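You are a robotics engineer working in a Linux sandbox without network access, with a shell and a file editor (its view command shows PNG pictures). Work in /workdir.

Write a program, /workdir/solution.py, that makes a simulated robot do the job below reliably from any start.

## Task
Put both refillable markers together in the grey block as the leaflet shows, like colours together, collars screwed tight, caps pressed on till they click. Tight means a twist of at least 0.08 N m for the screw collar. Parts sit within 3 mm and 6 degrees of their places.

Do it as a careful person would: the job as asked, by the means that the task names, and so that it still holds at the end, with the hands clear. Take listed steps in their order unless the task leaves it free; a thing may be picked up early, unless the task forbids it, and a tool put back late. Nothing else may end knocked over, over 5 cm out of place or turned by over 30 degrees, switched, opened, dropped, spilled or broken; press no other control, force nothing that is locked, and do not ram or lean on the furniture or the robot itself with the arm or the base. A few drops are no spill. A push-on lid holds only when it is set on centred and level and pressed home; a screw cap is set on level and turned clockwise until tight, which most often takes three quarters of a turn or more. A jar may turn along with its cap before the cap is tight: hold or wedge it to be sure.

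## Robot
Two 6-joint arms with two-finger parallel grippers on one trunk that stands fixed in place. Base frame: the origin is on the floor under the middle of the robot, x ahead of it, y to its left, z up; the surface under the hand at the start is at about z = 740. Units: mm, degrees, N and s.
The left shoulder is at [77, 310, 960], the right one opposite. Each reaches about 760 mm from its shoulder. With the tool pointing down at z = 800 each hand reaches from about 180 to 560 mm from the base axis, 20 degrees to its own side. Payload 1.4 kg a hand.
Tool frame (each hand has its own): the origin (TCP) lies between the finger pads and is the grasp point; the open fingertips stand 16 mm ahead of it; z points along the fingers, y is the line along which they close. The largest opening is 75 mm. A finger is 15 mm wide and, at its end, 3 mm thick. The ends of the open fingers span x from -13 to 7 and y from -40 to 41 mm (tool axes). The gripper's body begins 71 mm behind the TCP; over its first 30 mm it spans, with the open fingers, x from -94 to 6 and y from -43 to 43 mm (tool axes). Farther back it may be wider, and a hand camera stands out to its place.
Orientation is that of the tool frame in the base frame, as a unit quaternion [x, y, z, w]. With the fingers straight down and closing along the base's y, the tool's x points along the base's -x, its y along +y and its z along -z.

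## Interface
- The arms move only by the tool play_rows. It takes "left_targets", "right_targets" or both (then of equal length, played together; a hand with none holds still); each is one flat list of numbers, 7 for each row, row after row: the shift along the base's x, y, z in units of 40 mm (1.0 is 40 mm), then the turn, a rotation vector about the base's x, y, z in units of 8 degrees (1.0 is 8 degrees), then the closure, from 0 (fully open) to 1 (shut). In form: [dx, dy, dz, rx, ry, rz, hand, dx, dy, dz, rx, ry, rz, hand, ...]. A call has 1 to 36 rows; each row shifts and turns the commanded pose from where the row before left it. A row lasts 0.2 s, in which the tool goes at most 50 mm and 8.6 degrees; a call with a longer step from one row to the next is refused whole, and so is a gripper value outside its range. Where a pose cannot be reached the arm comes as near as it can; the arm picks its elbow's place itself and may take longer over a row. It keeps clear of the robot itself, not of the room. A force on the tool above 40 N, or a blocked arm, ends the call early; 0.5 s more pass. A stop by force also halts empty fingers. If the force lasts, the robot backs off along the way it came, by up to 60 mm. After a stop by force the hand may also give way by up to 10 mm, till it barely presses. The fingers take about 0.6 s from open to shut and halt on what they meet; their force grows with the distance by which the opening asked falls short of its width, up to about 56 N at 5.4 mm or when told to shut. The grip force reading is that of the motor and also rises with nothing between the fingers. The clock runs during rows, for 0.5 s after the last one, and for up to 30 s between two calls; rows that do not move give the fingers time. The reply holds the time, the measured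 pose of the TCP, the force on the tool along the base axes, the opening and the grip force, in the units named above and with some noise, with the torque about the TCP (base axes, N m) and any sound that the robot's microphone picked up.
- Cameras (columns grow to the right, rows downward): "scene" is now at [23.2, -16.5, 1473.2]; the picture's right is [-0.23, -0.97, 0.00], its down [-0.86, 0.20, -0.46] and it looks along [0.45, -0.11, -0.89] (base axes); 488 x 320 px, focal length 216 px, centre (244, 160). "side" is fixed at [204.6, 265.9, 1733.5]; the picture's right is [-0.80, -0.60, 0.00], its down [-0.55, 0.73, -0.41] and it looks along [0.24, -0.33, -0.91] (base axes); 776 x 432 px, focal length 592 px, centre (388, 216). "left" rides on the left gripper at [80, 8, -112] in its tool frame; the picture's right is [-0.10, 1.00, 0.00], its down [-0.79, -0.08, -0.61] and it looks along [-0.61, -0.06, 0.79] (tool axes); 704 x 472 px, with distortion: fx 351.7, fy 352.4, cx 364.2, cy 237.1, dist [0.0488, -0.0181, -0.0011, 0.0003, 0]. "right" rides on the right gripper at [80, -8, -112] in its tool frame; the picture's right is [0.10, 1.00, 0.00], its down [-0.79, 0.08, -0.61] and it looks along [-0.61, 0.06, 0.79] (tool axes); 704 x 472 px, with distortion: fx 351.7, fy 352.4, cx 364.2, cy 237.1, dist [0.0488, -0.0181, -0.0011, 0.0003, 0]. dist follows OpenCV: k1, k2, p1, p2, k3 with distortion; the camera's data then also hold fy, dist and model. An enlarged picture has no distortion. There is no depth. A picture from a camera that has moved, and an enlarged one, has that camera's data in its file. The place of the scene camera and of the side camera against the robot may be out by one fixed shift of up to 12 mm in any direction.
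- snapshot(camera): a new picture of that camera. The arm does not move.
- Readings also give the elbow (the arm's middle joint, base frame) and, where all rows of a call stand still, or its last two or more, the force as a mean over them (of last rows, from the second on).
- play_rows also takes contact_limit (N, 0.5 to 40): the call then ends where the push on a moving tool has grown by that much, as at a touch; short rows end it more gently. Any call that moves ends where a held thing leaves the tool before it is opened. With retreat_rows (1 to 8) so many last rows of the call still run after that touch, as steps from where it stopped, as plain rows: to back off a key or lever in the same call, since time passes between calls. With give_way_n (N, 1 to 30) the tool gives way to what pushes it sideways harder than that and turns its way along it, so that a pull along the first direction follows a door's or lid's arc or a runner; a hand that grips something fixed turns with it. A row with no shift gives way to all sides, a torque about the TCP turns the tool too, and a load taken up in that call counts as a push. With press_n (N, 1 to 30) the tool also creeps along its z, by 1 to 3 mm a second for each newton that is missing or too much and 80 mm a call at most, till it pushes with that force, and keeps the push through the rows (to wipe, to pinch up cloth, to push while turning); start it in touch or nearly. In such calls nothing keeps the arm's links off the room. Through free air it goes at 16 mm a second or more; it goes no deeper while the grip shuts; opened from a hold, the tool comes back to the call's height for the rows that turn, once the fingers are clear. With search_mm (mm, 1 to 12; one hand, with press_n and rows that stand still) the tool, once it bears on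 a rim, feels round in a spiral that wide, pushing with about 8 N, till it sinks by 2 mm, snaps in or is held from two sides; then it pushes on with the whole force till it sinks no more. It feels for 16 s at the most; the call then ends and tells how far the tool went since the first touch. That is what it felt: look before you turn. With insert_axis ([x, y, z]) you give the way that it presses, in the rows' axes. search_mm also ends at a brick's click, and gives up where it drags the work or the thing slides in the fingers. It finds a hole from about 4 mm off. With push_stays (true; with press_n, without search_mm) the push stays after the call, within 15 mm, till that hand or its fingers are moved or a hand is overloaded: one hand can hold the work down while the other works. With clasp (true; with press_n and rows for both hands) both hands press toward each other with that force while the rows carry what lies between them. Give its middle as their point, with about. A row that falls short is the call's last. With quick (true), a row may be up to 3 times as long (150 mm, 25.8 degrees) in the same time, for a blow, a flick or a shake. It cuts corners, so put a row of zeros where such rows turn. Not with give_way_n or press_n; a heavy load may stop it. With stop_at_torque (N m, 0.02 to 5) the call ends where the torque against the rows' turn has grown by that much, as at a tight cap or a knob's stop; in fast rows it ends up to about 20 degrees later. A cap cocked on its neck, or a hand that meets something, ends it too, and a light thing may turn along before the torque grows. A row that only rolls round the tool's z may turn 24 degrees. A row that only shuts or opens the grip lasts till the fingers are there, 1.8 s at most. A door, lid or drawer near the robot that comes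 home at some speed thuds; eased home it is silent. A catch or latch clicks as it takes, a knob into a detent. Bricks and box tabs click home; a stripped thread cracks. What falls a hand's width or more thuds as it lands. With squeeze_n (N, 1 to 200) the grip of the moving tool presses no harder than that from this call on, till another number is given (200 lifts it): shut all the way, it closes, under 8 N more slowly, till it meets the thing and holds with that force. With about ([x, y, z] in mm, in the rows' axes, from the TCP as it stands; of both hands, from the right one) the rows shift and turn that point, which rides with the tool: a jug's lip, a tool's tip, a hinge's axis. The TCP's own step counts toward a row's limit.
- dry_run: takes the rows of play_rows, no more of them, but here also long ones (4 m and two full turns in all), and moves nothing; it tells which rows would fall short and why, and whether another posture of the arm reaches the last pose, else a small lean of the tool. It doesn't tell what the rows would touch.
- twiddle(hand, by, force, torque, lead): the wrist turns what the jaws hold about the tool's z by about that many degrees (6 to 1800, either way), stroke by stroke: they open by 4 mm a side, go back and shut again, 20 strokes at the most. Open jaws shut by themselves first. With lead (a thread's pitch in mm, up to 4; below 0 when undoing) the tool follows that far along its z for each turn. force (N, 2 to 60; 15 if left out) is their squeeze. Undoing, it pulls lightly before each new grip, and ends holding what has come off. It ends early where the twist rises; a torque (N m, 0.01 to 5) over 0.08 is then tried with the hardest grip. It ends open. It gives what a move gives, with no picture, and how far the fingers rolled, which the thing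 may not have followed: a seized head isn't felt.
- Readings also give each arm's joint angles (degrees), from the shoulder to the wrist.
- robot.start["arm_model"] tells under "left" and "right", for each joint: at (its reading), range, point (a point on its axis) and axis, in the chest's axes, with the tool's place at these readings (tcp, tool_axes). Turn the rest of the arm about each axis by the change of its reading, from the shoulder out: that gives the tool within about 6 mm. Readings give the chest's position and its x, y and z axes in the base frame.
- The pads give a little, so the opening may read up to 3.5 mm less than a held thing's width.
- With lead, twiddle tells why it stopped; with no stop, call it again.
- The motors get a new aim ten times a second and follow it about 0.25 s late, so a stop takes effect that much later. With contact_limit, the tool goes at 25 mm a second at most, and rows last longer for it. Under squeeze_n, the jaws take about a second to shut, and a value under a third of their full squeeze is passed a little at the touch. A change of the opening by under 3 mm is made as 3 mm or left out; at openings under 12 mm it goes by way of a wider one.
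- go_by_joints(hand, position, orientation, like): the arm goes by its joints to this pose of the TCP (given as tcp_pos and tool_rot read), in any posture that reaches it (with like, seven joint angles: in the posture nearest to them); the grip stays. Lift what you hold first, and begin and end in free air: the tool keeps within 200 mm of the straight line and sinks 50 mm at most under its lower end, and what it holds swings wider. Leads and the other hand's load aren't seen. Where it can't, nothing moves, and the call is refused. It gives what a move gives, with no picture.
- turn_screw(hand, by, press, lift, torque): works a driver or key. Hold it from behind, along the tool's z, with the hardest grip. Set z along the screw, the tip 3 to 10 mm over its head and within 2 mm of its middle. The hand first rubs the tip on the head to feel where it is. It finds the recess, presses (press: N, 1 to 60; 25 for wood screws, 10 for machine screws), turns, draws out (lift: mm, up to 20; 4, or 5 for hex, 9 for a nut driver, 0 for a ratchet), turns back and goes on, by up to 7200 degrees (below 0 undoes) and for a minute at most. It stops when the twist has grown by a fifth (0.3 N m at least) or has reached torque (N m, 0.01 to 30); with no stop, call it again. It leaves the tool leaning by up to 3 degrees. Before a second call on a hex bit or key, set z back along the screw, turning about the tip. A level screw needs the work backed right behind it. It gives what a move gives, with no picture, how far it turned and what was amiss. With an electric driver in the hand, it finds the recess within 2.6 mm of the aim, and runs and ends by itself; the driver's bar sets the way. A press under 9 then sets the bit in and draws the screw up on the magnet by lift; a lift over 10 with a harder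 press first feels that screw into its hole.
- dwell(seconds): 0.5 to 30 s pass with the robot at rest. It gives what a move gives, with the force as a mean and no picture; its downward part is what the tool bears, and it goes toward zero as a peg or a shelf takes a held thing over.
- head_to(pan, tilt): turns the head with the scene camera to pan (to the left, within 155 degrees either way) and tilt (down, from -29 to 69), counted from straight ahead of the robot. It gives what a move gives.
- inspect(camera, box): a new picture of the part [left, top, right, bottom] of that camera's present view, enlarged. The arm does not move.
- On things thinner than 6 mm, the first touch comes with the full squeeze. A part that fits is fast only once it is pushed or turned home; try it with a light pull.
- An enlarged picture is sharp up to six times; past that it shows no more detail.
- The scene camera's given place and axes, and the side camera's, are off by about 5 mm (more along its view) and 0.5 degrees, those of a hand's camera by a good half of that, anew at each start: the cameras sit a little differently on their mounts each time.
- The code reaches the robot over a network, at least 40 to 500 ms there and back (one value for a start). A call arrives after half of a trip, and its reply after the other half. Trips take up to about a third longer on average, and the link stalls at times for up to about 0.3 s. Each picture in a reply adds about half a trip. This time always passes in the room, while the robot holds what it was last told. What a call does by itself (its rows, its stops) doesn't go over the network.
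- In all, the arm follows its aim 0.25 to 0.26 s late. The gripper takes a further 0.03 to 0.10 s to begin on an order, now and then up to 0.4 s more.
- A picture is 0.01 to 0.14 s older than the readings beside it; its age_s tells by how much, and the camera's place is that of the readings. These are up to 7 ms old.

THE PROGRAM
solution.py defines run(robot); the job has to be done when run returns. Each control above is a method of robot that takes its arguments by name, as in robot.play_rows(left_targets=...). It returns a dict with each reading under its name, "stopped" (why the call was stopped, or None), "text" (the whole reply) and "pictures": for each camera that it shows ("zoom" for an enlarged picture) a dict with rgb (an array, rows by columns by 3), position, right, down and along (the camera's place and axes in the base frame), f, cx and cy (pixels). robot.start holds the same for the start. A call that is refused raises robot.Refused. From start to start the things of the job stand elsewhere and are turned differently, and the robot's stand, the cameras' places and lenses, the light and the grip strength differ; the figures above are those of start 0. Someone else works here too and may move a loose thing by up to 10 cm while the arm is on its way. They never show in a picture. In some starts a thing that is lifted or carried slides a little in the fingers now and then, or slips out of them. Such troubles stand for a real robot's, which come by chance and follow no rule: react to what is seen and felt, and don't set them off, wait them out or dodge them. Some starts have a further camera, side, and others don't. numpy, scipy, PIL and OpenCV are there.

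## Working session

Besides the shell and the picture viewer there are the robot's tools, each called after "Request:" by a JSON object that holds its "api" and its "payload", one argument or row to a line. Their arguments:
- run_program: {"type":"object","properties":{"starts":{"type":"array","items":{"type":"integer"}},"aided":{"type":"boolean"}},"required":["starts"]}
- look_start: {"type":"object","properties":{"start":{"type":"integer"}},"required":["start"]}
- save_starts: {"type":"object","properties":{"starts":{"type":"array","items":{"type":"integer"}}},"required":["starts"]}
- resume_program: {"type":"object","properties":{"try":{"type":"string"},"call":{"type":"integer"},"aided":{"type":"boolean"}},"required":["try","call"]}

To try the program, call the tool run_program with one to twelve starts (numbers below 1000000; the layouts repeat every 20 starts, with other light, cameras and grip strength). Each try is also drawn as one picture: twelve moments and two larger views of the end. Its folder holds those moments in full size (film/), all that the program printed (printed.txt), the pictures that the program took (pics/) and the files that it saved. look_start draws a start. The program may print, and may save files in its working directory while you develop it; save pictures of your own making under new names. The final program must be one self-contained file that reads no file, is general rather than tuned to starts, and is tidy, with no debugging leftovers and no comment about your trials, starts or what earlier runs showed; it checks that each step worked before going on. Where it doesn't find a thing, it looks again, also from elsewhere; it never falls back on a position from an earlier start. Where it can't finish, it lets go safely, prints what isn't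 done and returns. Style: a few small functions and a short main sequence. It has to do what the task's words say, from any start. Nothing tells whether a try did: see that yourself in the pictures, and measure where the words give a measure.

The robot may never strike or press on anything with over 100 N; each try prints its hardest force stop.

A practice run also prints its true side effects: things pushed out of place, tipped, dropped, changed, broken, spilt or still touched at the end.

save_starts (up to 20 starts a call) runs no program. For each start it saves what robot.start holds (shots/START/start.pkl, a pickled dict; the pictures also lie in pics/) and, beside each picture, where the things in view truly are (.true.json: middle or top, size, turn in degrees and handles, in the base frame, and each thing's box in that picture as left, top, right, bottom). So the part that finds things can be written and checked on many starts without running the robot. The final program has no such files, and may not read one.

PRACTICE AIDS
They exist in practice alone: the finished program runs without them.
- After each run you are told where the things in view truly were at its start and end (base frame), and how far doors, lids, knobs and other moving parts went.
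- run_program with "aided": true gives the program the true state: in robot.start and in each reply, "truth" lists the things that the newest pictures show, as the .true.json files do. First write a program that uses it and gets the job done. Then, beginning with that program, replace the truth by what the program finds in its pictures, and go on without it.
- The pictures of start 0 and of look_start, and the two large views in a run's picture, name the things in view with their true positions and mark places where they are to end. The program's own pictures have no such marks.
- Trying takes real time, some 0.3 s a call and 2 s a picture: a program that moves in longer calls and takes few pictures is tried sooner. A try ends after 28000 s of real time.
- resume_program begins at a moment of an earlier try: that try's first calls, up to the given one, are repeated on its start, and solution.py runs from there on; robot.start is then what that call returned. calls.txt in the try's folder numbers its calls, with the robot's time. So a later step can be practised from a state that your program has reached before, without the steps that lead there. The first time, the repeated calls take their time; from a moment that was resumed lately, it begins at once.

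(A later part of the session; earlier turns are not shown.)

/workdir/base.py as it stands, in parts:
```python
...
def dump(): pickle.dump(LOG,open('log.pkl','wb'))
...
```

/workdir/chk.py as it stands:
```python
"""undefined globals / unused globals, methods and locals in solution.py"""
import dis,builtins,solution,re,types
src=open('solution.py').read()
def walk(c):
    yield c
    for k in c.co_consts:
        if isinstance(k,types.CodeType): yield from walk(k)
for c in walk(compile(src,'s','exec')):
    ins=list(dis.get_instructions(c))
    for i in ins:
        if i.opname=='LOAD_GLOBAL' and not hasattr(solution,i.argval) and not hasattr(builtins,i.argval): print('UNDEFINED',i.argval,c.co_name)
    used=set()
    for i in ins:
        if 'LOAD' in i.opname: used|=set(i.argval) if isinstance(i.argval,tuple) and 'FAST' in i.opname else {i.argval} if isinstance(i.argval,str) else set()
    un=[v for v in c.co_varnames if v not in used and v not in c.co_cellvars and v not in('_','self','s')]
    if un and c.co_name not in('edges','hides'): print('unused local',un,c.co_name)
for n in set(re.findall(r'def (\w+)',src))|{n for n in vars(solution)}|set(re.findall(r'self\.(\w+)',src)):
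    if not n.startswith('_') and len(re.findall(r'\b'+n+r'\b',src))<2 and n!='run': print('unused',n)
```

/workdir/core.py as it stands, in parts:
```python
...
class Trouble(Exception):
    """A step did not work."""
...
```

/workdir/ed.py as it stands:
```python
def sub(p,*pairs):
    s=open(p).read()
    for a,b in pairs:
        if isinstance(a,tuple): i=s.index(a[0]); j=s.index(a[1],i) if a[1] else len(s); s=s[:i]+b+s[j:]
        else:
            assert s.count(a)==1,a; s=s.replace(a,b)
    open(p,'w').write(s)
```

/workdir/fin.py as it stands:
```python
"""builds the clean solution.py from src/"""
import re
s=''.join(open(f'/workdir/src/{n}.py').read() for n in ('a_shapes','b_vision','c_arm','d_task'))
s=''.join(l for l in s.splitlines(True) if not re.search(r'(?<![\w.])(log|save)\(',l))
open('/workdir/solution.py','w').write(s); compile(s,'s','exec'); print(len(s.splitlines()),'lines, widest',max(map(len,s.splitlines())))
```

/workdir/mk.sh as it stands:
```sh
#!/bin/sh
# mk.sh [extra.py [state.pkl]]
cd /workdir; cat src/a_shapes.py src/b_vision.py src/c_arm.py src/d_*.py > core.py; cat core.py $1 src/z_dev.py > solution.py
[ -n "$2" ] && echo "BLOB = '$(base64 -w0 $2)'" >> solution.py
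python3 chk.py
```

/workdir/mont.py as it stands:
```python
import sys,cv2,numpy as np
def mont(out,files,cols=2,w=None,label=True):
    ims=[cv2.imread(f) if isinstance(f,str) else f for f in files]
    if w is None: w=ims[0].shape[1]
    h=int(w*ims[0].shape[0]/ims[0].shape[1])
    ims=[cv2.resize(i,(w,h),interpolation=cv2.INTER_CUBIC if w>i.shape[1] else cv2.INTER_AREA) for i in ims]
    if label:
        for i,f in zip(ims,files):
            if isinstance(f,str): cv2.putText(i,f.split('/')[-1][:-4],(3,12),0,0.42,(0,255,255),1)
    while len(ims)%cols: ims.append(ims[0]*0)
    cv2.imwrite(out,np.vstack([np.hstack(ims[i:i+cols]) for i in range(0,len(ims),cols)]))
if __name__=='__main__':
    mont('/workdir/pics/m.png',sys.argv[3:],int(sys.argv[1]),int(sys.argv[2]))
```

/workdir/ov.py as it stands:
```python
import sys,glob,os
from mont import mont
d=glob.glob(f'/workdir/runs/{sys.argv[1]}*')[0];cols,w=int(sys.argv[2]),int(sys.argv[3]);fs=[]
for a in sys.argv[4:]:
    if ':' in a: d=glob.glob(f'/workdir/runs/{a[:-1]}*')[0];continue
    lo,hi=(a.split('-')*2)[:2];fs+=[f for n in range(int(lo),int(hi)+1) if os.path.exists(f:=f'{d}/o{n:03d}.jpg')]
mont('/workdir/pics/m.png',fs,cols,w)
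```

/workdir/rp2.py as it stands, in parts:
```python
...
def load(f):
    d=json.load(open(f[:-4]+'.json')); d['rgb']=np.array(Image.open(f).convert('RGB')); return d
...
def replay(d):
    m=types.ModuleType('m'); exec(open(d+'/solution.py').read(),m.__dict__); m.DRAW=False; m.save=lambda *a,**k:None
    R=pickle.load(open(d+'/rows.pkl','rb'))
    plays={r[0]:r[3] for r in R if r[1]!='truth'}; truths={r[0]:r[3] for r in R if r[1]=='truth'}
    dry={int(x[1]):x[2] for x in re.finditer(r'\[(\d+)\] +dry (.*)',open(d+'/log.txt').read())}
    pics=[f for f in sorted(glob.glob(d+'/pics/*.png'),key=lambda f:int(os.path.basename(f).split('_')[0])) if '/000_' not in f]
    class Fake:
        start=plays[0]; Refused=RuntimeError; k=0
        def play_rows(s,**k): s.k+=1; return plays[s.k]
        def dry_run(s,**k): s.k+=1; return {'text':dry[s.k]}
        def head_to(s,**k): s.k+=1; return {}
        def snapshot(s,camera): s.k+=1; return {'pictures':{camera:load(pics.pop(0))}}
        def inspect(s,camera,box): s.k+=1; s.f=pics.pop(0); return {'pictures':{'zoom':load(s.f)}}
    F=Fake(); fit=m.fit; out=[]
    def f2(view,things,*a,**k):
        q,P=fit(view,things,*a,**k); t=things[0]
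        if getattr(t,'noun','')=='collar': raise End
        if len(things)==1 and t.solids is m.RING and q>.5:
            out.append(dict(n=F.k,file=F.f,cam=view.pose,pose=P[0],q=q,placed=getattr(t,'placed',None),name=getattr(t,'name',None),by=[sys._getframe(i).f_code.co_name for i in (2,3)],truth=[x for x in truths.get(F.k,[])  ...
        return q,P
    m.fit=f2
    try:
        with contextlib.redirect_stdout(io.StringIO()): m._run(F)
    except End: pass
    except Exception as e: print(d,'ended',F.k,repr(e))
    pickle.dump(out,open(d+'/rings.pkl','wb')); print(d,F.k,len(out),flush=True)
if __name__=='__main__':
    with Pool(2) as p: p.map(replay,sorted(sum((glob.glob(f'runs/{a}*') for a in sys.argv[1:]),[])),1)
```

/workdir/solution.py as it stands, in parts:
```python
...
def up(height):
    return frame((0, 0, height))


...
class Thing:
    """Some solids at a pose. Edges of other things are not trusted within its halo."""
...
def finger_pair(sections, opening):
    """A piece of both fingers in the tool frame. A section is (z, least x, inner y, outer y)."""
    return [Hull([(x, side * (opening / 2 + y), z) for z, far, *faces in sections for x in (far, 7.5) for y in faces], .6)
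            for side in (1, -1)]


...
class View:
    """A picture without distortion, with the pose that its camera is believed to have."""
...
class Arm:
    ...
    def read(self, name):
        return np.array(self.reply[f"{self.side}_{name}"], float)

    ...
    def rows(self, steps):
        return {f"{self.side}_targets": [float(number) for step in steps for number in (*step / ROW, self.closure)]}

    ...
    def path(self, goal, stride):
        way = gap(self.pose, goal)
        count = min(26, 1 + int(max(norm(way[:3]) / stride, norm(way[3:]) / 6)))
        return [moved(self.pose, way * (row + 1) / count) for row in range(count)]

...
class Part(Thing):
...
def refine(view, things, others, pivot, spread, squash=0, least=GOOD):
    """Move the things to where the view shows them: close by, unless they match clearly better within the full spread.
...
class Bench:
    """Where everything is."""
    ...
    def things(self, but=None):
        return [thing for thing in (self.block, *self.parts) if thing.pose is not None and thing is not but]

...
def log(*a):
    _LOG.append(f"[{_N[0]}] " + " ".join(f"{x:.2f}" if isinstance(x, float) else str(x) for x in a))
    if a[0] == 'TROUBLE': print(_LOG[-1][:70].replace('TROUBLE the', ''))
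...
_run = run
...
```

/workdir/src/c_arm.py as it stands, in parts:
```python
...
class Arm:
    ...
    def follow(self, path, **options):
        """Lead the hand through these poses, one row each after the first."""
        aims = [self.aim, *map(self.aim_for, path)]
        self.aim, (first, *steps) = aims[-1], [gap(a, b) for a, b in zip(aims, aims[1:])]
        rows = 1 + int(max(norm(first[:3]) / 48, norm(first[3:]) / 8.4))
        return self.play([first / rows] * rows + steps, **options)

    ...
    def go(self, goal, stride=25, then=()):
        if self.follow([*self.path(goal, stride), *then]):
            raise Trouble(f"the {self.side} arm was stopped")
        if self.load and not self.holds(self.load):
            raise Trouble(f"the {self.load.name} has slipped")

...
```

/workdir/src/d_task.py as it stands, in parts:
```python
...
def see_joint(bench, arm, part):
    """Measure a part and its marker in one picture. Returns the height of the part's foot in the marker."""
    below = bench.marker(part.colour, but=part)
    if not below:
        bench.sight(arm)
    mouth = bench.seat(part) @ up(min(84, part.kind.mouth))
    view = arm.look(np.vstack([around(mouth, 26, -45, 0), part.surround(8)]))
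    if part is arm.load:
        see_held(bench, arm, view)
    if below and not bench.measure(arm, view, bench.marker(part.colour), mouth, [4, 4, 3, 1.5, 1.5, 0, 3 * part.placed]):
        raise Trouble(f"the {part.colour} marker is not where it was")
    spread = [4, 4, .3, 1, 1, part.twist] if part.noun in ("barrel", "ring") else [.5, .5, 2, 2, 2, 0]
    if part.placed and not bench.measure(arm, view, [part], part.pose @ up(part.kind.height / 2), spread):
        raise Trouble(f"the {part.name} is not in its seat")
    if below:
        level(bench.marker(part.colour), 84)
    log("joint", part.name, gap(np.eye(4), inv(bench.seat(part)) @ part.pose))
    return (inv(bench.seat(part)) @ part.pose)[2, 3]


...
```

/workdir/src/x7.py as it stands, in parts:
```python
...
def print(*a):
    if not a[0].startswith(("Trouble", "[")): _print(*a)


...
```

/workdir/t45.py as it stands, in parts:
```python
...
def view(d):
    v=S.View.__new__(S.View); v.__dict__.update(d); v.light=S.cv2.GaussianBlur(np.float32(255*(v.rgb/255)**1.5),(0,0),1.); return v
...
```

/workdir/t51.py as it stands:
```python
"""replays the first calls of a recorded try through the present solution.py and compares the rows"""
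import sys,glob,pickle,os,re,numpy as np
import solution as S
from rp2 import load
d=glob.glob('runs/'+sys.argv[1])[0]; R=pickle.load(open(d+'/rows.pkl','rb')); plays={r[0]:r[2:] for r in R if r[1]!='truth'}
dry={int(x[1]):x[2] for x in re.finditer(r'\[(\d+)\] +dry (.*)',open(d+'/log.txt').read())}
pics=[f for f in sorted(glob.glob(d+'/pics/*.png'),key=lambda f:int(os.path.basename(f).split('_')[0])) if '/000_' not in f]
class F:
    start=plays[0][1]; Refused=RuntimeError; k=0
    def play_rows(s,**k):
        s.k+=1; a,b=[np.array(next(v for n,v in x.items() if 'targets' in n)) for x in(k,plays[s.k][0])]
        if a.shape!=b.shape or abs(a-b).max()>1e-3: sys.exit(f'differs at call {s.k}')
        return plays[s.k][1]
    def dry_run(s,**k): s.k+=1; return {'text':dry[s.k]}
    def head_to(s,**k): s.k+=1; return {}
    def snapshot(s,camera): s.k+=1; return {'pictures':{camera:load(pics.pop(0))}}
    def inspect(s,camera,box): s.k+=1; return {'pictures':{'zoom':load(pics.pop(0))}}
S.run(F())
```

```bash
cd /workdir && cat > t54.py <<'EOF'
"""replays tries with their own code; at each look at a seated ring tries the fit without slide too"""
import sys,glob,pickle,os,re,numpy as np,types,io,contextlib,copy
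from rp2 import load,End
from multiprocessing import Pool
def replay(d):
    m=types.ModuleType('m'); exec(open(d+'/solution.py').read(),m.__dict__); m.DRAW=False; m.save=lambda *a,**k:None
    R=pickle.load(open(d+'/rows.pkl','rb')); plays={r[0]:r[3] for r in R if r[1]!='truth'}
    dry={int(x[1]):x[2] for x in re.finditer(r'\[(\d+)\] +dry (.*)',open(d+'/log.txt').read())}
    pics=[f for f in sorted(glob.glob(d+'/pics/*.png'),key=lambda f:int(os.path.basename(f).split('_')[0])) if '/000_' not in f]
    class Fake:
        start=plays[0]; Refused=RuntimeError; k=0
        def play_rows(s,**k): s.k+=1; return plays[s.k]
        def dry_run(s,**k): s.k+=1; return {'text':dry[s.k]}
        def head_to(s,**k): s.k+=1; return {}
        def snapshot(s,camera): s.k+=1; return {'pictures':{camera:load(pics.pop(0))}}
        def inspect(s,camera,box): s.k+=1; s.f=pics.pop(0); return {'pictures':{'zoom':load(s.f)}}
    F=Fake(); me=m.Bench.measure; out=[]
    def m2(b,arm,view,things,pivot,spread,*a,**k):
        if getattr(things[0],'noun','')=='collar': raise End
        if len(things)>1 and getattr(things[0],'noun','')=='barrel' and (things[-1].noun=='ring' or arm.load and arm.load.noun=='ring'):
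            out.append(dict(n=F.k,file=F.f,cam=view.pose,parts={p.name:p.pose for p in b.parts},things=[t.name for t in things],block=b.block.pose,hand=arm.pose,opening=float(arm.read('opening')),pivot=pivot,load=arm.load and arm.load.name))
        return me(b,arm,view,things,pivot,spread,*a,**k)
    m.Bench.measure=m2
    try:
        with contextlib.redirect_stdout(io.StringIO()): m._run(F)
    except End: pass
    except Exception as e: print(d,'ended',F.k,repr(e))
    pickle.dump(out,open(d+'/seats.pkl','wb'))
if __name__=='__main__':
    with Pool(2) as p: p.map(replay,sorted(sum((glob.glob(f'runs/{a}*') for a in sys.argv[1:]),[])),1)
EOF
OMP_NUM_THREADS=1 timeout 570 python3 t54.py 042 031 040_start14 040_start138 040_start137; ls runs/*/seats.pkl | wc -l; python3 ov.py 042_start145 3 420 288 321 323
```

```text
11
```

View /workdir/pics/m.png

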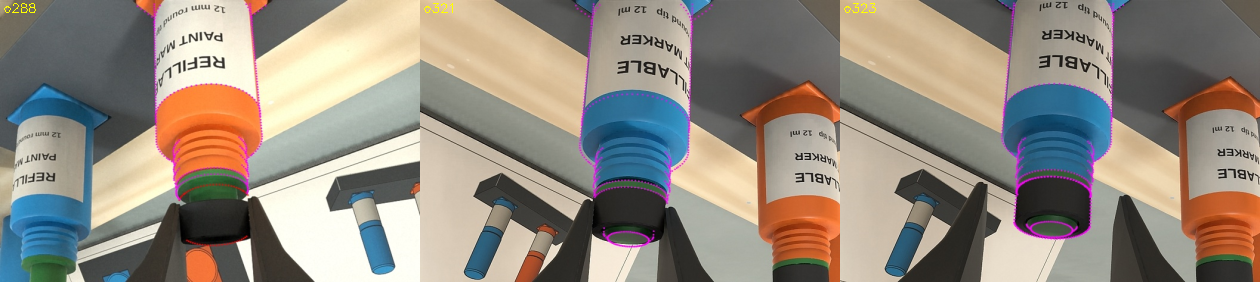

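```bash
cd /workdir && cat > t55.py <<'EOF'
import glob,pickle,numpy as np
import solution as S
from rp2 import load
from multiprocessing import Pool
S.DRAW=False
def one(a):
    f,r=a; o=[]
    for slide,sp in((3,[4,4,.3,1,1,0]),(0,[.5,.5,2,2,2,0]),(3,[.5,.5,2,2,2,0]),(1,[2,2,1,2,2,0])):
        v=S.View(load(r['file']),r['cam']); P={}
        for n,p in r['parts'].items(): P[n]=S.Part(*n.split()); P[n].pose=p
        others=[S.Thing(S.BLOCK,r['block']),*P.values()]+[S.Thing(S.finger_pair(x,r['opening']),r['hand']@S.TOOL,.7) for x in(S.FINGERTIP,S.SHANK)]
        T=[P[n] for n in r['things']]; ring=T[-1]
        q1=S.refine(v,T,others,r['pivot'],[4,4,3,1.5,1.5,0,slide]); q2=S.refine(v,[ring],others,ring.pose@S.up(5),sp)
        o.append((q1,q2,*(np.linalg.inv(T[0].pose)@ring.pose)[:3,3]))
    return f[5:17],r['n'],o
J=[(f,r) for f in sorted(glob.glob('runs/*/seats.pkl')) for r in pickle.load(open(f,'rb')) if not r['load'] and 'ring' in r['things'][-1]]
with Pool(2) as p: R=p.map(one,J)
A=np.array([r[2] for r in R]); print(len(A))
for k in range(4): print('q1',np.sort(A[:,k,0])[:4],'q2',np.sort(A[:,k,1])[:5],A[:,k,1].mean().round(2),'off',np.sort(np.hypot(A[:,k,2],A[:,k,3]))[-2:],'z',A[:,k,4].min().round(1),A[:,k,4].max().round(1))
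EOF
OMP_NUM_THREADS=1 python3 t55.py
```

```text
23
q1 [0.67 0.67 0.72 0.75] q2 [0.63 0.65 0.68 0.76 0.78] 0.84 off [0.97 5.68] z 83.7 86.1
q1 [0.62 0.64 0.7  0.72] q2 [0.65 0.72 0.73 0.79 0.81] 0.87 off [0.67 0.67] z 83.8 86.2
q1 [0.67 0.67 0.72 0.75] q2 [0.65 0.7  0.81 0.81 0.83] 0.87 off [0.59 0.68] z 85.3 86.2
q1 [0.67 0.68 0.72 0.74] q2 [0.62 0.72 0.74 0.8  0.81] 0.86 off [0.75 2.07] z 85.1 86.4
```

```bash
cd /workdir && python3 - <<'EOF'
from ed import sub
sub('src/d_task.py',
('''    spread = [4, 4, .3, 1, 1, part.twist] if part.noun in ("barrel", "ring") else [.5, .5, 2, 2, 2, 0]''','''    spread = [.5, .5, 2, 2, 2, 0] if below else [4, 4, .3, 1, 1, part.twist]'''))
sub('src/c_arm.py',
('''        if self.follow([*self.path(goal, stride), *then]):
            raise Trouble(f"the {self.side} arm was stopped")''','''        if stopped := self.follow([*self.path(goal, stride), *then]):
            raise Trouble(f"the {self.side} arm was stopped: {stopped}")'''))
EOF
./mk.sh; python3 - <<'EOF'
import pickle,glob,collections
C=collections.Counter()
for f in glob.glob('/workdir/runs/0[34]*/rows.pkl')[-25:]:
    for n,h,k,r in pickle.load(open(f,'rb')):
        if h in('left','right') and r['stopped']: C[''.join(c for c in r['stopped'][:200] if not c.isdigit())]+=1
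for k,v in C.most_common(5): print(v,k)
EOF
OMP_NUM_THREADS=1 python3 t51.py 042_start148
```

```text
unused restore
24 stopped in row  (right hand): the torque grew by the amount asked; the commanded pose is now the measured one
20 stopped in row  (left hand): the torque grew by the amount asked; the commanded pose is now the measured one
12 stopped in row  (left hand): the force on the tool passed its limit at  N (the readings are from after the stop); the commanded pose is now the measured one
9 stopped in row  (right hand): the force on the tool passed its limit at  N (the readings are from after the stop); the commanded pose is now the measured one
6 stopped in row  (left hand): the held thing left the tool; the commanded pose is now the measured onediffers at call 468
```

Request:
{"api": "run_program", "payload": {
  "starts": [153,154,155,156,157,158,159,160,161,162,163,164],
  "aided": true
}}

```text
start 153: the program ran to its end; ended at 1091 s after 763 calls; force stops 0; side effects: none; picture: runs/043_start153/film.png
truly, at the start (base frame, mm): marker barrel middle [610.0, 135.0, 792.0], turned -90.0 degrees; mixing ball middle [470.0, 230.0, 760.0], turned -90.0 degrees; paint valve middle [470.0, 130.0, 765.0], turned -90.0 degrees; foam ring middle [535.0, 205.0, 755.0], turned -90.0 degrees; felt nib middle [470.0, 180.0, 767.0], turned -90.0 degrees; marker barrel middle [610.0, -135.0, 792.0], turned -90.0 degrees; mixing ball middle [470.0, -230.0, 760.0], turned -90.0 degrees; paint valve middle [470.0, -130.0, 765.0], turned -90.0 degrees; foam ring middle [535.0, -205.0, 755.0], turned -90.0 degrees; felt nib middle [470.0, -180.0, 767.0], turned -90.0 degrees; screw collar middle [537.0, 135.0, 771.0], turned -90.0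 degrees; marker cap middle [610.0, 210.0, 782.0], turned -90.0 degrees; screw collar middle [537.0, -135.0, 771.0], turned -90.0 degrees; marker cap middle [610.0, -210.0, 782.0], turned -90.0 degrees
truly, at the end (base frame, mm): marker barrel middle [541.0, 45.0, 801.0], turned -90.0 degrees; mixing ball middle [541.0, 45.0, 781.0], turned -78.0 degrees; paint valve middle [541.0, 45.0, 840.0], turned -93.0 degrees; foam ring middle [541.0, 44.0, 850.0], turned -103.0 degrees; felt nib middle [541.0, 45.0, 873.0], turned -103.0 degrees; marker barrel middle [540.0, -45.0, 801.0], turned -90.0 degrees; mixing ball middle [541.0, -46.0, 781.0], turned -59.0 degrees; paint valve middle [541.0, -44.0, 840.0], turned -84.0 degrees; foam ring middle [541.0, -44.0, 850.0], turned -68.0 degrees; felt nib middle [540.0, -44.0, 873.0], turned -72.0 degrees; screw collar middle [541.0, 45.0, 850.0], turned -100.0 degrees; marker cap middle [541.0, 45.0, 862.0], turned -109.0 degrees; screw collar middle [540.0, -45.0, 850.0], turned -82.0 degrees; marker cap middle [540.0, -45.0, 862.0], turned -71.0 degrees; filling block middle [540.0, 0.0, 762.0], turned -90.0 degrees; marker ware board middle [540.0, 0.0, 749.0], turned -90.0 degrees
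Both markers are put together.

start 154: the program ran to its end; ended at 1183 s after 766 calls; force stops 0; side effects: none; picture: runs/043_start154/film.png
truly, at the start (base frame, mm): marker barrel middle [610.0, 135.0, 792.0], turned -90.0 degrees; mixing ball middle [470.0, 230.0, 760.0], turned -90.0 degrees; paint valve middle [470.0, 130.0, 765.0], turned -90.0 degrees; foam ring middle [535.0, 205.0, 755.0], turned -90.0 degrees; felt nib middle [470.0, 180.0, 767.0], turned -90.0 degrees; marker barrel middle [610.0, -135.0, 792.0], turned -90.0 degrees; mixing ball middle [470.0, -230.0, 760.0], turned -90.0 degrees; paint valve middle [470.0, -130.0, 765.0], turned -90.0 degrees; foam ring middle [535.0, -205.0, 755.0], turned -90.0 degrees; felt nib middle [470.0, -180.0, 767.0], turned -90.0 degrees; screw collar middle [537.0, 135.0, 771.0], turned -90.0 degrees; marker cap middle [610.0, 210.0, 782.0], turned -90.0 degrees; screw collar middle [537.0, -135.0, 771.0], turned -90.0 degrees; marker cap middle [610.0, -210.0, 782.0], turned -90.0 degrees
truly, at the end (base frame, mm): marker barrel middle [541.0, 45.0, 801.0], turned -90.0 degrees; mixing ball middle [541.0, 44.0, 781.0], turned -101.0 degrees; paint valve middle [540.0, 45.0, 840.0], turned -90.0 degrees; foam ring middle [540.0, 45.0, 850.0], turned -111.0 degrees; felt nib middle [541.0, 45.0, 873.0], turned -102.0 degrees; marker barrel middle [540.0, -46.0, 801.0], turned -90.0 degrees; paint valve middle [541.0, -46.0, 840.0], turned -81.0 degrees; foam ring middle [541.0, -46.0, 850.0], turned -70.0 degrees; felt nib middle [540.0, -46.0, 873.0], turned -71.0 degrees; screw collar middle [541.0, 45.0, 850.0], turned -98.0 degrees; marker cap middle [541.0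, 45.0, 862.0], turned -110.0 degrees; screw collar middle [540.0, -46.0, 850.0], turned -82.0 degrees; marker cap middle [540.0, -46.0, 862.0], turned -70.0 degrees; filling block middle [540.0, 0.0, 762.0], turned -90.0 degrees; marker ware board middle [540.0, 0.0, 749.0], turned -90.0 degrees
Both markers are put together.

start 155: the program ran to its end; ended at 1074 s after 799 calls; force stops 0; side effects: none; picture: runs/043_start155/film.png
truly, at the start (base frame, mm): marker barrel middle [610.0, 135.0, 792.0], turned -90.0 degrees; mixing ball middle [470.0, 230.0, 760.0], turned -90.0 degrees; paint valve middle [470.0, 130.0, 765.0], turned -90.0 degrees; foam ring middle [535.0, 205.0, 755.0], turned -90.0 degrees; felt nib middle [470.0, 180.0, 767.0], turned -90.0 degrees; marker barrel middle [610.0, -135.0, 792.0], turned -90.0 degrees; mixing ball middle [470.0, -230.0, 760.0], turned -90.0 degrees; paint valve middle [470.0, -130.0, 765.0], turned -90.0 degrees; foam ring middle [535.0, -205.0, 755.0], turned -90.0 degrees; felt nib middle [470.0, -180.0, 767.0], turned -90.0 degrees; screw collar middle [537.0, 135.0, 771.0], turned -90.0 degrees; marker cap middle [610.0, 210.0, 782.0], turned -90.0 degrees; screw collar middle [537.0, -135.0, 771.0], turned -90.0 degrees; marker cap middle [610.0, -210.0, 782.0], turned -90.0 degrees
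truly, at the end (base frame, mm): marker barrel middle [540.0, 45.0, 801.0], turned -90.0 degrees; mixing ball middle [541.0, 46.0, 781.0], turned -100.0 degrees; paint valve middle [539.0, 46.0, 840.0], turned -98.0 degrees; foam ring middle [539.0, 46.0, 850.0], turned -116.0 degrees; felt nib middle [540.0, 45.0, 873.0], turned -95.0 degrees; marker barrel middle [540.0, -45.0, 801.0], turned -90.0 degrees; mixing ball middle [538.0, -43.0, 781.0], turned -59.0 degrees; paint valve middle [540.0, -44.0, 840.0], turned -84.0 degrees; foam ring middle [540.0, -44.0, 850.0], turned -74.0 degrees; felt nib middle [540.0, -45.0, 873.0], turned -73.0 degrees; screw collar middle [540.0, 45.0, 850.0], turned -99.0 degrees; marker cap middle [540.0, 45.0, 862.0], turned -110.0 degrees; screw collar middle [540.0, -45.0, 850.0], turned -81.0 degrees; marker cap middle [540.0, -45.0, 862.0], turned -84.0 degrees; filling block middle [540.0, 0.0, 762.0], turned -90.0 degrees; marker ware board middle [540.0, 0.0, 749.0], turned -90.0 degrees
Both markers are put together.

start 156: the program ran to its end; ended at 1130 s after 755 calls; force stops 0; side effects: none; picture: runs/043_start156/film.png
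truly, at the start (base frame, mm): marker barrel middle [610.0, 135.0, 792.0], turned -90.0 degrees; paint valve middle [470.0, 130.0, 765.0], turned -90.0 degrees; foam ring middle [535.0, 205.0, 755.0], turned -90.0 degrees; felt nib middle [470.0, 180.0, 767.0], turned -90.0 degrees; marker barrel middle [610.0, -135.0, 792.0], turned -90.0 degrees; paint valve middle [470.0, -130.0, 765.0], turned -90.0 degrees; foam ring middle [535.0, -205.0, 755.0], turned -90.0 degrees; felt nib middle [470.0, -180.0, 767.0], turned -90.0 degrees; screw collar middle [537.0, 135.0, 771.0], turned -90.0 degrees; marker cap middle [610.0, 210.0, 782.0], turned -90.0 degrees; screw collar middle [537.0, -135.0, 771.0], turned -90.0 degrees; marker cap middle [610.0, -210.0, 782.0], turned -90.0 degrees
truly, at the end (base frame, mm): marker barrel middle [541.0, 45.0, 801.0], turned -90.0 degrees; paint valve middle [541.0, 45.0, 840.0], turned -109.0 degrees; foam ring middle [541.0, 45.0, 850.0], turned -115.0 degrees; felt nib middle [541.0, 45.0, 873.0], turned -89.0 degrees; marker barrel middle [540.0, -45.0, 801.0], turned -90.0 degrees; paint valve middle [540.0, -44.0, 840.0], turned -82.0 degrees; foam ring middle [540.0, -44.0, 850.0], turned -73.0 degrees; screw collar middle [541.0, 45.0, 850.0], turned -99.0 degrees; marker cap middle [541.0, 45.0, 862.0], turned -100.0 degrees; screw collar middle [540.0, -45.0, 850.0], turned -80.0 degrees; marker cap middle [540.0, -45.0, 862.0], turned -69.0 degrees; filling block middle [540.0, 0.0, 762.0], turned -90.0 degrees; marker ware board middle [540.0, 0.0, 749.0], turned -90.0 degrees
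Both markers are put together.

start 157: the program ran to its end; ended at 1240 s after 764 calls; force stops 0; side effects: none; picture: runs/043_start157/film.png
truly, at the start (base frame, mm): marker barrel middle [610.0, 135.0, 792.0], turned -90.0 degrees; mixing ball middle [470.0, 230.0, 760.0], turned -90.0 degrees; paint valve middle [470.0, 130.0, 765.0], turned -90.0 degrees; foam ring middle [535.0, 205.0, 755.0], turned -90.0 degrees; felt nib middle [470.0, 180.0, 767.0], turned -90.0 degrees; marker barrel middle [610.0, -135.0, 792.0], turned -90.0 degrees; mixing ball middle [470.0, -230.0, 760.0], turned -90.0 degrees; paint valve middle [470.0, -130.0, 765.0], turned -90.0 degrees; foam ring middle [535.0, -205.0, 755.0], turned -90.0 degrees; felt nib middle [470.0, -180.0, 767.0], turned -90.0 degrees; screw collar middle [537.0, 135.0, 771.0], turned -90.0 degrees; marker cap middle [610.0, 210.0, 782.0], turned -90.0 degrees; screw collar middle [537.0, -135.0, 771.0], turned -90.0 degrees; marker cap middle [610.0, -210.0, 782.0], turned -90.0 degrees
truly, at the end (base frame, mm): marker barrel middle [540.0, 46.0, 801.0], turned -90.0 degrees; mixing ball middle [540.0, 47.0, 781.0], turned -105.0 degrees; paint valve middle [541.0, 46.0, 840.0], turned -95.0 degrees; foam ring middle [541.0, 46.0, 850.0], turned -107.0 degrees; felt nib middle [541.0, 46.0, 873.0], turned -106.0 degrees; marker barrel middle [541.0, -44.0, 801.0], turned -90.0 degrees; mixing ball middle [543.0, -43.0, 781.0], turned -63.0 degrees; paint valve middle [542.0, -44.0, 840.0], turned -89.0 degrees; foam ring middle [541.0, -44.0, 850.0], turned -63.0 degrees; felt nib middle [541.0, -44.0, 873.0], turned -74.0 degrees; screw collar middle [540.0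, 46.0, 850.0], turned -99.0 degrees; marker cap middle [540.0, 46.0, 862.0], turned -110.0 degrees; screw collar middle [541.0, -44.0, 850.0], turned -81.0 degrees; marker cap middle [541.0, -44.0, 862.0], turned -69.0 degrees; filling block middle [540.0, 0.0, 762.0], turned -90.0 degrees; marker ware board middle [540.0, 0.0, 749.0], turned -90.0 degrees
Both markers are put together.

start 158: the program ran to its end; ended at 1270 s after 759 calls; force stops 0; side effects: none; picture: runs/043_start158/film.png
truly, at the start (base frame, mm): marker barrel middle [610.0, 135.0, 792.0], turned -90.0 degrees; mixing ball middle [470.0, 230.0, 760.0], turned -90.0 degrees; paint valve middle [470.0, 130.0, 765.0], turned -90.0 degrees; foam ring middle [535.0, 205.0, 755.0], turned -90.0 degrees; felt nib middle [470.0, 180.0, 767.0], turned -90.0 degrees; marker barrel middle [610.0, -135.0, 792.0], turned -90.0 degrees; mixing ball middle [470.0, -230.0, 760.0], turned -90.0 degrees; paint valve middle [470.0, -130.0, 765.0], turned -90.0 degrees; foam ring middle [535.0, -205.0, 755.0], turned -90.0 degrees; felt nib middle [470.0, -180.0, 767.0], turned -90.0 degrees; screw collar middle [537.0, 135.0, 771.0], turned -90.0 degrees; marker cap middle [610.0, 210.0, 782.0], turned -90.0 degrees; screw collar middle [537.0, -135.0, 771.0], turned -90.0 degrees; marker cap middle [610.0, -210.0, 782.0], turned -90.0 degrees
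truly, at the end (base frame, mm): marker barrel middle [541.0, 45.0, 801.0], turned -90.0 degrees; mixing ball middle [538.0, 44.0, 781.0], turned -78.0 degrees; paint valve middle [541.0, 45.0, 840.0], turned -103.0 degrees; foam ring middle [541.0, 45.0, 850.0], turned -109.0 degrees; felt nib middle [540.0, 45.0, 873.0], turned -109.0 degrees; marker barrel middle [541.0, -45.0, 801.0], turned -90.0 degrees; mixing ball middle [542.0, -44.0, 781.0], turned -67.0 degrees; paint valve middle [541.0, -44.0, 840.0], turned -89.0 degrees; foam ring middle [541.0, -44.0, 850.0], turned -78.0 degrees; felt nib middle [541.0, -45.0, 873.0], turned -81.0 degrees; screw collar middle [541.0, 45.0, 850.0], turned -99.0 degrees; marker cap middle [541.0, 45.0, 862.0], turned -109.0 degrees; screw collar middle [541.0, -45.0, 850.0], turned -81.0 degrees; marker cap middle [541.0, -45.0, 862.0], turned -80.0 degrees; filling block middle [541.0, 0.0, 762.0], turned -90.0 degrees; marker ware board middle [540.0, 0.0, 749.0], turned -90.0 degrees
Both markers are put together.

start 159: the program ran to its end; ended at 1103 s after 775 calls; force stops 0; side effects: none; picture: runs/043_start159/film.png
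truly, at the start (base frame, mm): marker barrel middle [610.0, 135.0, 792.0], turned -90.0 degrees; paint valve middle [470.0, 130.0, 765.0], turned -90.0 degrees; foam ring middle [535.0, 205.0, 755.0], turned -90.0 degrees; felt nib middle [470.0, 180.0, 767.0], turned -90.0 degrees; marker barrel middle [610.0, -135.0, 792.0], turned -90.0 degrees; paint valve middle [470.0, -130.0, 765.0], turned -90.0 degrees; foam ring middle [535.0, -205.0, 755.0], turned -90.0 degrees; screw collar middle [537.0, 135.0, 771.0], turned -90.0 degrees; marker cap middle [610.0, 210.0, 782.0], turned -90.0 degrees; screw collar middle [537.0, -135.0, 771.0], turned -90.0 degrees; marker cap middle [610.0, -210.0, 782.0], turned -90.0 degrees
truly, at the end (base frame, mm): marker barrel middle [541.0, 45.0, 801.0], turned -90.0 degrees; paint valve middle [541.0, 44.0, 840.0], turned -96.0 degrees; foam ring middle [541.0, 44.0, 850.0], turned -111.0 degrees; felt nib middle [541.0, 45.0, 873.0], turned -115.0 degrees; marker barrel middle [541.0, -44.0, 801.0], turned -90.0 degrees; paint valve middle [541.0, -45.0, 840.0], turned -87.0 degrees; foam ring middle [540.0, -45.0, 850.0], turned -70.0 degrees; screw collar middle [541.0, 45.0, 850.0], turned -99.0 degrees; marker cap middle [541.0, 45.0, 862.0], turned -110.0 degrees; screw collar middle [541.0, -44.0, 850.0], turned -81.0 degrees; marker cap middle [541.0, -44.0, 862.0], turned -70.0 degrees; filling block middle [540.0, 0.0, 762.0], turned -90.0 degrees; marker ware board middle [540.0, 0.0, 749.0], turned -90.0 degrees
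Both markers are put together.

start 160: the program ran to its end; ended at 1106 s after 784 calls; force stops 0; side effects: none; picture: runs/043_start160/film.png
truly, at the start (base frame, mm): marker barrel middle [610.0, 135.0, 792.0], turned -90.0 degrees; mixing ball middle [470.0, 230.0, 760.0], turned -90.0 degrees; paint valve middle [470.0, 130.0, 765.0], turned -90.0 degrees; foam ring middle [535.0, 205.0, 755.0], turned -90.0 degrees; felt nib middle [470.0, 180.0, 767.0], turned -90.0 degrees; marker barrel middle [610.0, -135.0, 792.0], turned -90.0 degrees; paint valve middle [470.0, -130.0, 765.0], turned -90.0 degrees; foam ring middle [535.0, -205.0, 755.0], turned -90.0 degrees; felt nib middle [470.0, -180.0, 767.0], turned -90.0 degrees; screw collar middle [537.0, 135.0, 771.0], turned -90.0 degrees; marker cap middle [610.0, 210.0, 782.0], turned -90.0 degrees; screw collar middle [537.0, -135.0, 771.0], turned -90.0 degrees; marker cap middle [610.0, -210.0, 782.0], turned -90.0 degrees
truly, at the end (base frame, mm): marker barrel middle [540.0, 45.0, 801.0], turned -90.0 degrees; mixing ball middle [540.0, 45.0, 781.0], turned -111.0 degrees; paint valve middle [541.0, 45.0, 840.0], turned -89.0 degrees; foam ring middle [541.0, 45.0, 850.0], turned -102.0 degrees; felt nib middle [541.0, 45.0, 873.0], turned -102.0 degrees; marker barrel middle [540.0, -45.0, 801.0], turned -90.0 degrees; paint valve middle [540.0, -45.0, 840.0], turned -106.0 degrees; foam ring middle [540.0, -45.0, 850.0], turned -90.0 degrees; felt nib middle [540.0, -45.0, 873.0], turned -68.0 degrees; screw collar middle [540.0, 45.0, 850.0], turned -99.0 degrees; marker cap middle [540.0, 45.0, 862.0], turned -114.0 degrees; screw collar middle [540.0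, -45.0, 850.0], turned -81.0 degrees; marker cap middle [540.0, -45.0, 862.0], turned -69.0 degrees; filling block middle [540.0, 0.0, 762.0], turned -90.0 degrees; marker ware board middle [540.0, 0.0, 749.0], turned -90.0 degrees
Both markers are put together.

start 161: the program ran to its end; ended at 1348 s after 1047 calls; force stops 0; side effects: none; picture: runs/043_start161/film.png
truly, at the start (base frame, mm): marker barrel middle [610.0, 135.0, 792.0], turned -90.0 degrees; mixing ball middle [470.0, 230.0, 760.0], turned -90.0 degrees; paint valve middle [470.0, 130.0, 765.0], turned -90.0 degrees; foam ring middle [535.0, 205.0, 755.0], turned -90.0 degrees; felt nib middle [470.0, 180.0, 767.0], turned -90.0 degrees; marker barrel middle [610.0, -135.0, 792.0], turned -90.0 degrees; mixing ball middle [470.0, -230.0, 760.0], turned -90.0 degrees; paint valve middle [470.0, -130.0, 765.0], turned -90.0 degrees; foam ring middle [535.0, -205.0, 755.0], turned -90.0 degrees; felt nib middle [470.0, -180.0, 767.0], turned -90.0 degrees; screw collar middle [537.0, 135.0, 771.0], turned -90.0 degrees; marker cap middle [610.0, 210.0, 782.0], turned -90.0 degrees; screw collar middle [537.0, -135.0, 771.0], turned -90.0 degrees; marker cap middle [610.0, -210.0, 782.0], turned -90.0 degrees; filling block middle [540.0, 0.0, 762.0], turned -90.0 degrees; marker ware board middle [540.0, 0.0, 749.0], turned -90.0 degrees
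truly, at the end (base frame, mm): marker barrel middle [541.0, 45.0, 801.0], turned -90.0 degrees; mixing ball middle [539.0, 46.0, 781.0], turned -112.0 degrees; paint valve middle [540.0, 45.0, 840.0], turned -93.0 degrees; foam ring middle [540.0, 45.0, 850.0], turned -109.0 degrees; felt nib middle [541.0, 45.0, 873.0], turned -92.0 degrees; marker barrel middle [540.0, -45.0, 801.0], turned 0.0 degrees; mixing ball middle [542.0, -44.0, 781.0], turned -69.0 degrees; paint valve middle [540.0, -45.0, 840.0], turned -86.0 degrees; foam ring middle [540.0, -45.0, 850.0], turned -70.0 degrees; felt nib middle [540.0, -45.0, 873.0], turned -78.0 degrees; screw collar middle [541.0, 45.0, 850.0], turned -104.0 degrees; marker cap middle [541.0, 45.0, 862.0], turned -109.0 degrees; screw collar middle [540.0, -45.0, 850.0], turned -81.0 degrees; marker cap middle [540.0, -45.0, 862.0], turned 113.0 degrees; filling block middle [540.0, 0.0, 762.0], turned -90.0 degrees; marker ware board middle [540.0, 0.0, 749.0], turned -90.0 degrees
Trouble: the right arm was stopped: stopped in row 4 (right hand): the held thing left the tool; the commanded pose is now the measured one
Both markers are put together.

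start 162: the program ran to its end; ended at 1071 s after 794 calls; force stops 0; side effects: none; picture: runs/043_start162/film.png
truly, at the start (base frame, mm): marker barrel middle [610.0, 135.0, 792.0], turned -90.0 degrees; mixing ball middle [470.0, 230.0, 760.0], turned -90.0 degrees; paint valve middle [470.0, 130.0, 765.0], turned -90.0 degrees; foam ring middle [535.0, 205.0, 755.0], turned -90.0 degrees; felt nib middle [470.0, 180.0, 767.0], turned -90.0 degrees; marker barrel middle [610.0, -135.0, 792.0], turned -90.0 degrees; mixing ball middle [470.0, -230.0, 760.0], turned -90.0 degrees; paint valve middle [470.0, -130.0, 765.0], turned -90.0 degrees; foam ring middle [535.0, -205.0, 755.0], turned -90.0 degrees; felt nib middle [470.0, -180.0, 767.0], turned -90.0 degrees; screw collar middle [537.0, 135.0, 771.0], turned -90.0 degrees; marker cap middle [610.0, 210.0, 782.0], turned -90.0 degrees; screw collar middle [537.0, -135.0, 771.0], turned -90.0 degrees; marker cap middle [610.0, -210.0, 782.0], turned -90.0 degrees
truly, at the end (base frame, mm): marker barrel middle [540.0, 45.0, 801.0], turned -90.0 degrees; mixing ball middle [540.0, 43.0, 781.0], turned -108.0 degrees; paint valve middle [540.0, 45.0, 840.0], turned -93.0 degrees; foam ring middle [540.0, 46.0, 850.0], turned -105.0 degrees; felt nib middle [540.0, 45.0, 873.0], turned -101.0 degrees; marker barrel middle [540.0, -45.0, 801.0], turned -90.0 degrees; mixing ball middle [540.0, -45.0, 781.0], turned -68.0 degrees; paint valve middle [541.0, -45.0, 840.0], turned -94.0 degrees; foam ring middle [541.0, -46.0, 850.0], turned -79.0 degrees; felt nib middle [541.0, -45.0, 873.0], turned -76.0 degrees; screw collar middle [540.0, 45.0, 850.0], turned -99.0 degrees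; marker cap middle [540.0, 45.0, 862.0], turned -109.0 degrees; screw collar middle [540.0, -45.0, 850.0], turned -75.0 degrees; marker cap middle [540.0, -45.0, 862.0], turned -69.0 degrees; filling block middle [540.0, 0.0, 762.0], turned -90.0 degrees; marker ware board middle [540.0, 0.0, 749.0], turned -90.0 degrees
Both markers are put together.

start 163: the program ran to its end; ended at 1124 s after 771 calls; force stops 0; side effects: none; picture: runs/043_start163/film.png
truly, at the start (base frame, mm): marker barrel middle [610.0, 135.0, 792.0], turned -90.0 degrees; mixing ball middle [470.0, 230.0, 760.0], turned -90.0 degrees; paint valve middle [470.0, 130.0, 765.0], turned -90.0 degrees; foam ring middle [535.0, 205.0, 755.0], turned -90.0 degrees; felt nib middle [470.0, 180.0, 767.0], turned -90.0 degrees; marker barrel middle [610.0, -135.0, 792.0], turned -90.0 degrees; mixing ball middle [470.0, -230.0, 760.0], turned -90.0 degrees; paint valve middle [470.0, -130.0, 765.0], turned -90.0 degrees; foam ring middle [535.0, -205.0, 755.0], turned -90.0 degrees; felt nib middle [470.0, -180.0, 767.0], turned -90.0 degrees; screw collar middle [537.0, 135.0, 771.0], turned -90.0 degrees; marker cap middle [610.0, 210.0, 782.0], turned -90.0 degrees; screw collar middle [537.0, -135.0, 771.0], turned -90.0 degrees; marker cap middle [610.0, -210.0, 782.0], turned -90.0 degrees
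truly, at the end (base frame, mm): marker barrel middle [541.0, 45.0, 801.0], turned -90.0 degrees; mixing ball middle [542.0, 46.0, 781.0], turned -107.0 degrees; paint valve middle [542.0, 44.0, 840.0], turned -94.0 degrees; foam ring middle [542.0, 44.0, 850.0], turned -104.0 degrees; felt nib middle [541.0, 45.0, 873.0], turned -103.0 degrees; marker barrel middle [540.0, -45.0, 801.0], turned -90.0 degrees; mixing ball middle [540.0, -46.0, 781.0], turned -58.0 degrees; paint valve middle [541.0, -45.0, 840.0], turned -67.0 degrees; foam ring middle [541.0, -45.0, 850.0], turned -56.0 degrees; felt nib middle [540.0, -45.0, 873.0], turned -77.0 degrees; screw collar middle [541.0, 45.0, 850.0], turned -99.0 degrees; marker cap middle [541.0, 45.0, 862.0], turned -110.0 degrees; screw collar middle [540.0, -45.0, 850.0], turned -81.0 degrees; marker cap middle [540.0, -45.0, 862.0], turned -70.0 degrees; filling block middle [541.0, 0.0, 762.0], turned -90.0 degrees; marker ware board middle [540.0, 0.0, 749.0], turned -90.0 degrees
Both markers are put together.

start 164: the program ran to its end; ended at 1127 s after 787 calls; force stops 0; side effects: none; picture: runs/043_start164/film.png
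truly, at the start (base frame, mm): marker barrel middle [610.0, 135.0, 792.0], turned -90.0 degrees; mixing ball middle [470.0, 230.0, 760.0], turned -90.0 degrees; paint valve middle [470.0, 130.0, 765.0], turned -90.0 degrees; foam ring middle [535.0, 205.0, 755.0], turned -90.0 degrees; felt nib middle [470.0, 180.0, 767.0], turned -90.0 degrees; marker barrel middle [610.0, -135.0, 792.0], turned -90.0 degrees; mixing ball middle [470.0, -230.0, 760.0], turned -90.0 degrees; paint valve middle [470.0, -130.0, 765.0], turned -90.0 degrees; foam ring middle [535.0, -205.0, 755.0], turned -90.0 degrees; felt nib middle [470.0, -180.0, 767.0], turned -90.0 degrees; screw collar middle [537.0, 135.0, 771.0], turned -90.0 degrees; marker cap middle [610.0, 210.0, 782.0], turned -90.0 degrees; screw collar middle [537.0, -135.0, 771.0], turned -90.0 degrees; marker cap middle [610.0, -210.0, 782.0], turned -90.0 degrees
truly, at the end (base frame, mm): marker barrel middle [540.0, 46.0, 801.0], turned -90.0 degrees; mixing ball middle [540.0, 46.0, 781.0], turned -103.0 degrees; paint valve middle [539.0, 46.0, 840.0], turned -100.0 degrees; foam ring middle [539.0, 46.0, 850.0], turned -114.0 degrees; felt nib middle [540.0, 46.0, 873.0], turned -97.0 degrees; marker barrel middle [541.0, -45.0, 801.0], turned -90.0 degrees; mixing ball middle [541.0, -44.0, 781.0], turned -75.0 degrees; paint valve middle [540.0, -44.0, 840.0], turned -90.0 degrees; foam ring middle [540.0, -44.0, 850.0], turned -73.0 degrees; felt nib middle [541.0, -45.0, 873.0], turned -77.0 degrees; screw collar middle [540.0, 46.0, 850.0], turned -99.0 degrees; marker cap middle [540.0, 46.0, 862.0], turned -107.0 degrees; screw collar middle [541.0, -45.0, 850.0], turned -81.0 degrees; marker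 cap middle [541.0, -45.0, 862.0], turned -69.0 degrees; filling block middle [540.0, 0.0, 762.0], turned -90.0 degrees; marker ware board middle [540.0, 0.0, 749.0], turned -90.0 degrees
Trouble: the orange cap is not where it was
Both markers are put together.
```

```bash
cd /workdir; python3 lt.py 043_start161 85 420 barrel | sed -E 's/p\([^)]*\) //g' | cut -c1-1100; python3 - <<'EOF'
import pickle,glob,collections,numpy as np
H=collections.Counter(); M=[]; Fm=0
for f in sorted(glob.glob('/workdir/runs/04[23]*/rows.pkl')):
    for n,h,k,r in pickle.load(open(f,'rb')):
        if h in('left','right'):
            if r.get('heard'): H[''.join(c for c in r['heard'] if not c.isdigit())[:50]]+=1
            if 'torque' in (r['stopped'] or ''): M.append(abs(r[h+'_moment'][2]))
            Fm=max(Fm,np.linalg.norm(r[h+'_wrist_force']))
print(H); print(len(M),np.min(M),np.median(M),np.max(M),Fm)
EOF
for d in runs/043_*; do grep -h -E " rub |caught [0-9]" $d/log.txt; done | cut -d' ' -f2- | sort | uniq -c
```

```text
sv0.60(614,-144 0°) g[0+0 r0,0,0] GRIP@99 31.3/16N T(617,-195,766 90°) STOP the held thing left the tool; the commanded pose i TROUBLE@102 s now the measured one
 sv0.48(611,-164 90°) g[27+25 r0,0,55] MADE@136 0.81(614,-164,781.4 yaw-80 90°) g[50+25 r30,-4,-99] T(616,-196,769 93°) GRIP@151 31.7/16N T(614,-197,781 93°) down 71>90 T(324,-273,783 94°) T(324,-272,769 94°) T(325,-272,756 90°) g[25+0 r0,0,-58] MADE@175 0.85(289,-289,770.8 yaw12 90°) g[24+0 r0,62,0] GRIP@185 31.5/17N T(329,-272,768 89°) down 28>7 T(350,-61,784 7°) T(346,-65,782 0°) g[27+0 r0,0,60] MADE@208 0.88(349,-74,757.0 yaw90 0°) g[0+0 r0,0,15] GRIP@218 30.6/17N T(346,-66,795 0°) g[0+0 r0,0,0] GRIP@264 10.9/8N g[0+0 r0,0,0] GRIP@304 10.5/24N g[0+0 r0,0,0] GRIP@333 12.9/14N g[0+0 r0,0,0] GRIP@384 12.9/14N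 g[0+0 r0,0,0] GRIP@420 18.6/3N
Counter({'snap': 32})
64 0.0 0.01 0.14 18.803723035611856
      1 rub orange collar
      1 rub orange ring
```

```bash
cd /workdir && python3 fin.py && python3 chk.py && cp solution.py bak/final_044.py && wc -l solution.py && diff bak/final_041.py solution.py
```

```text
1204 lines, widest 125
1204 solution.py
518,519c518,519
<         if self.follow([*self.path(goal, stride), *then]):
<             raise Trouble(f"the {self.side} arm was stopped")
---
>         if stopped := self.follow([*self.path(goal, stride), *then]):
>             raise Trouble(f"the {self.side} arm was stopped: {stopped}")
778c778
<     spread = [4, 4, .3, 1, 1, part.twist] if part.noun in ("barrel", "ring") else [.5, .5, 2, 2, 2, 0]
---
>     spread = [.5, .5, 2, 2, 2, 0] if below else [4, 4, .3, 1, 1, part.twist]
```

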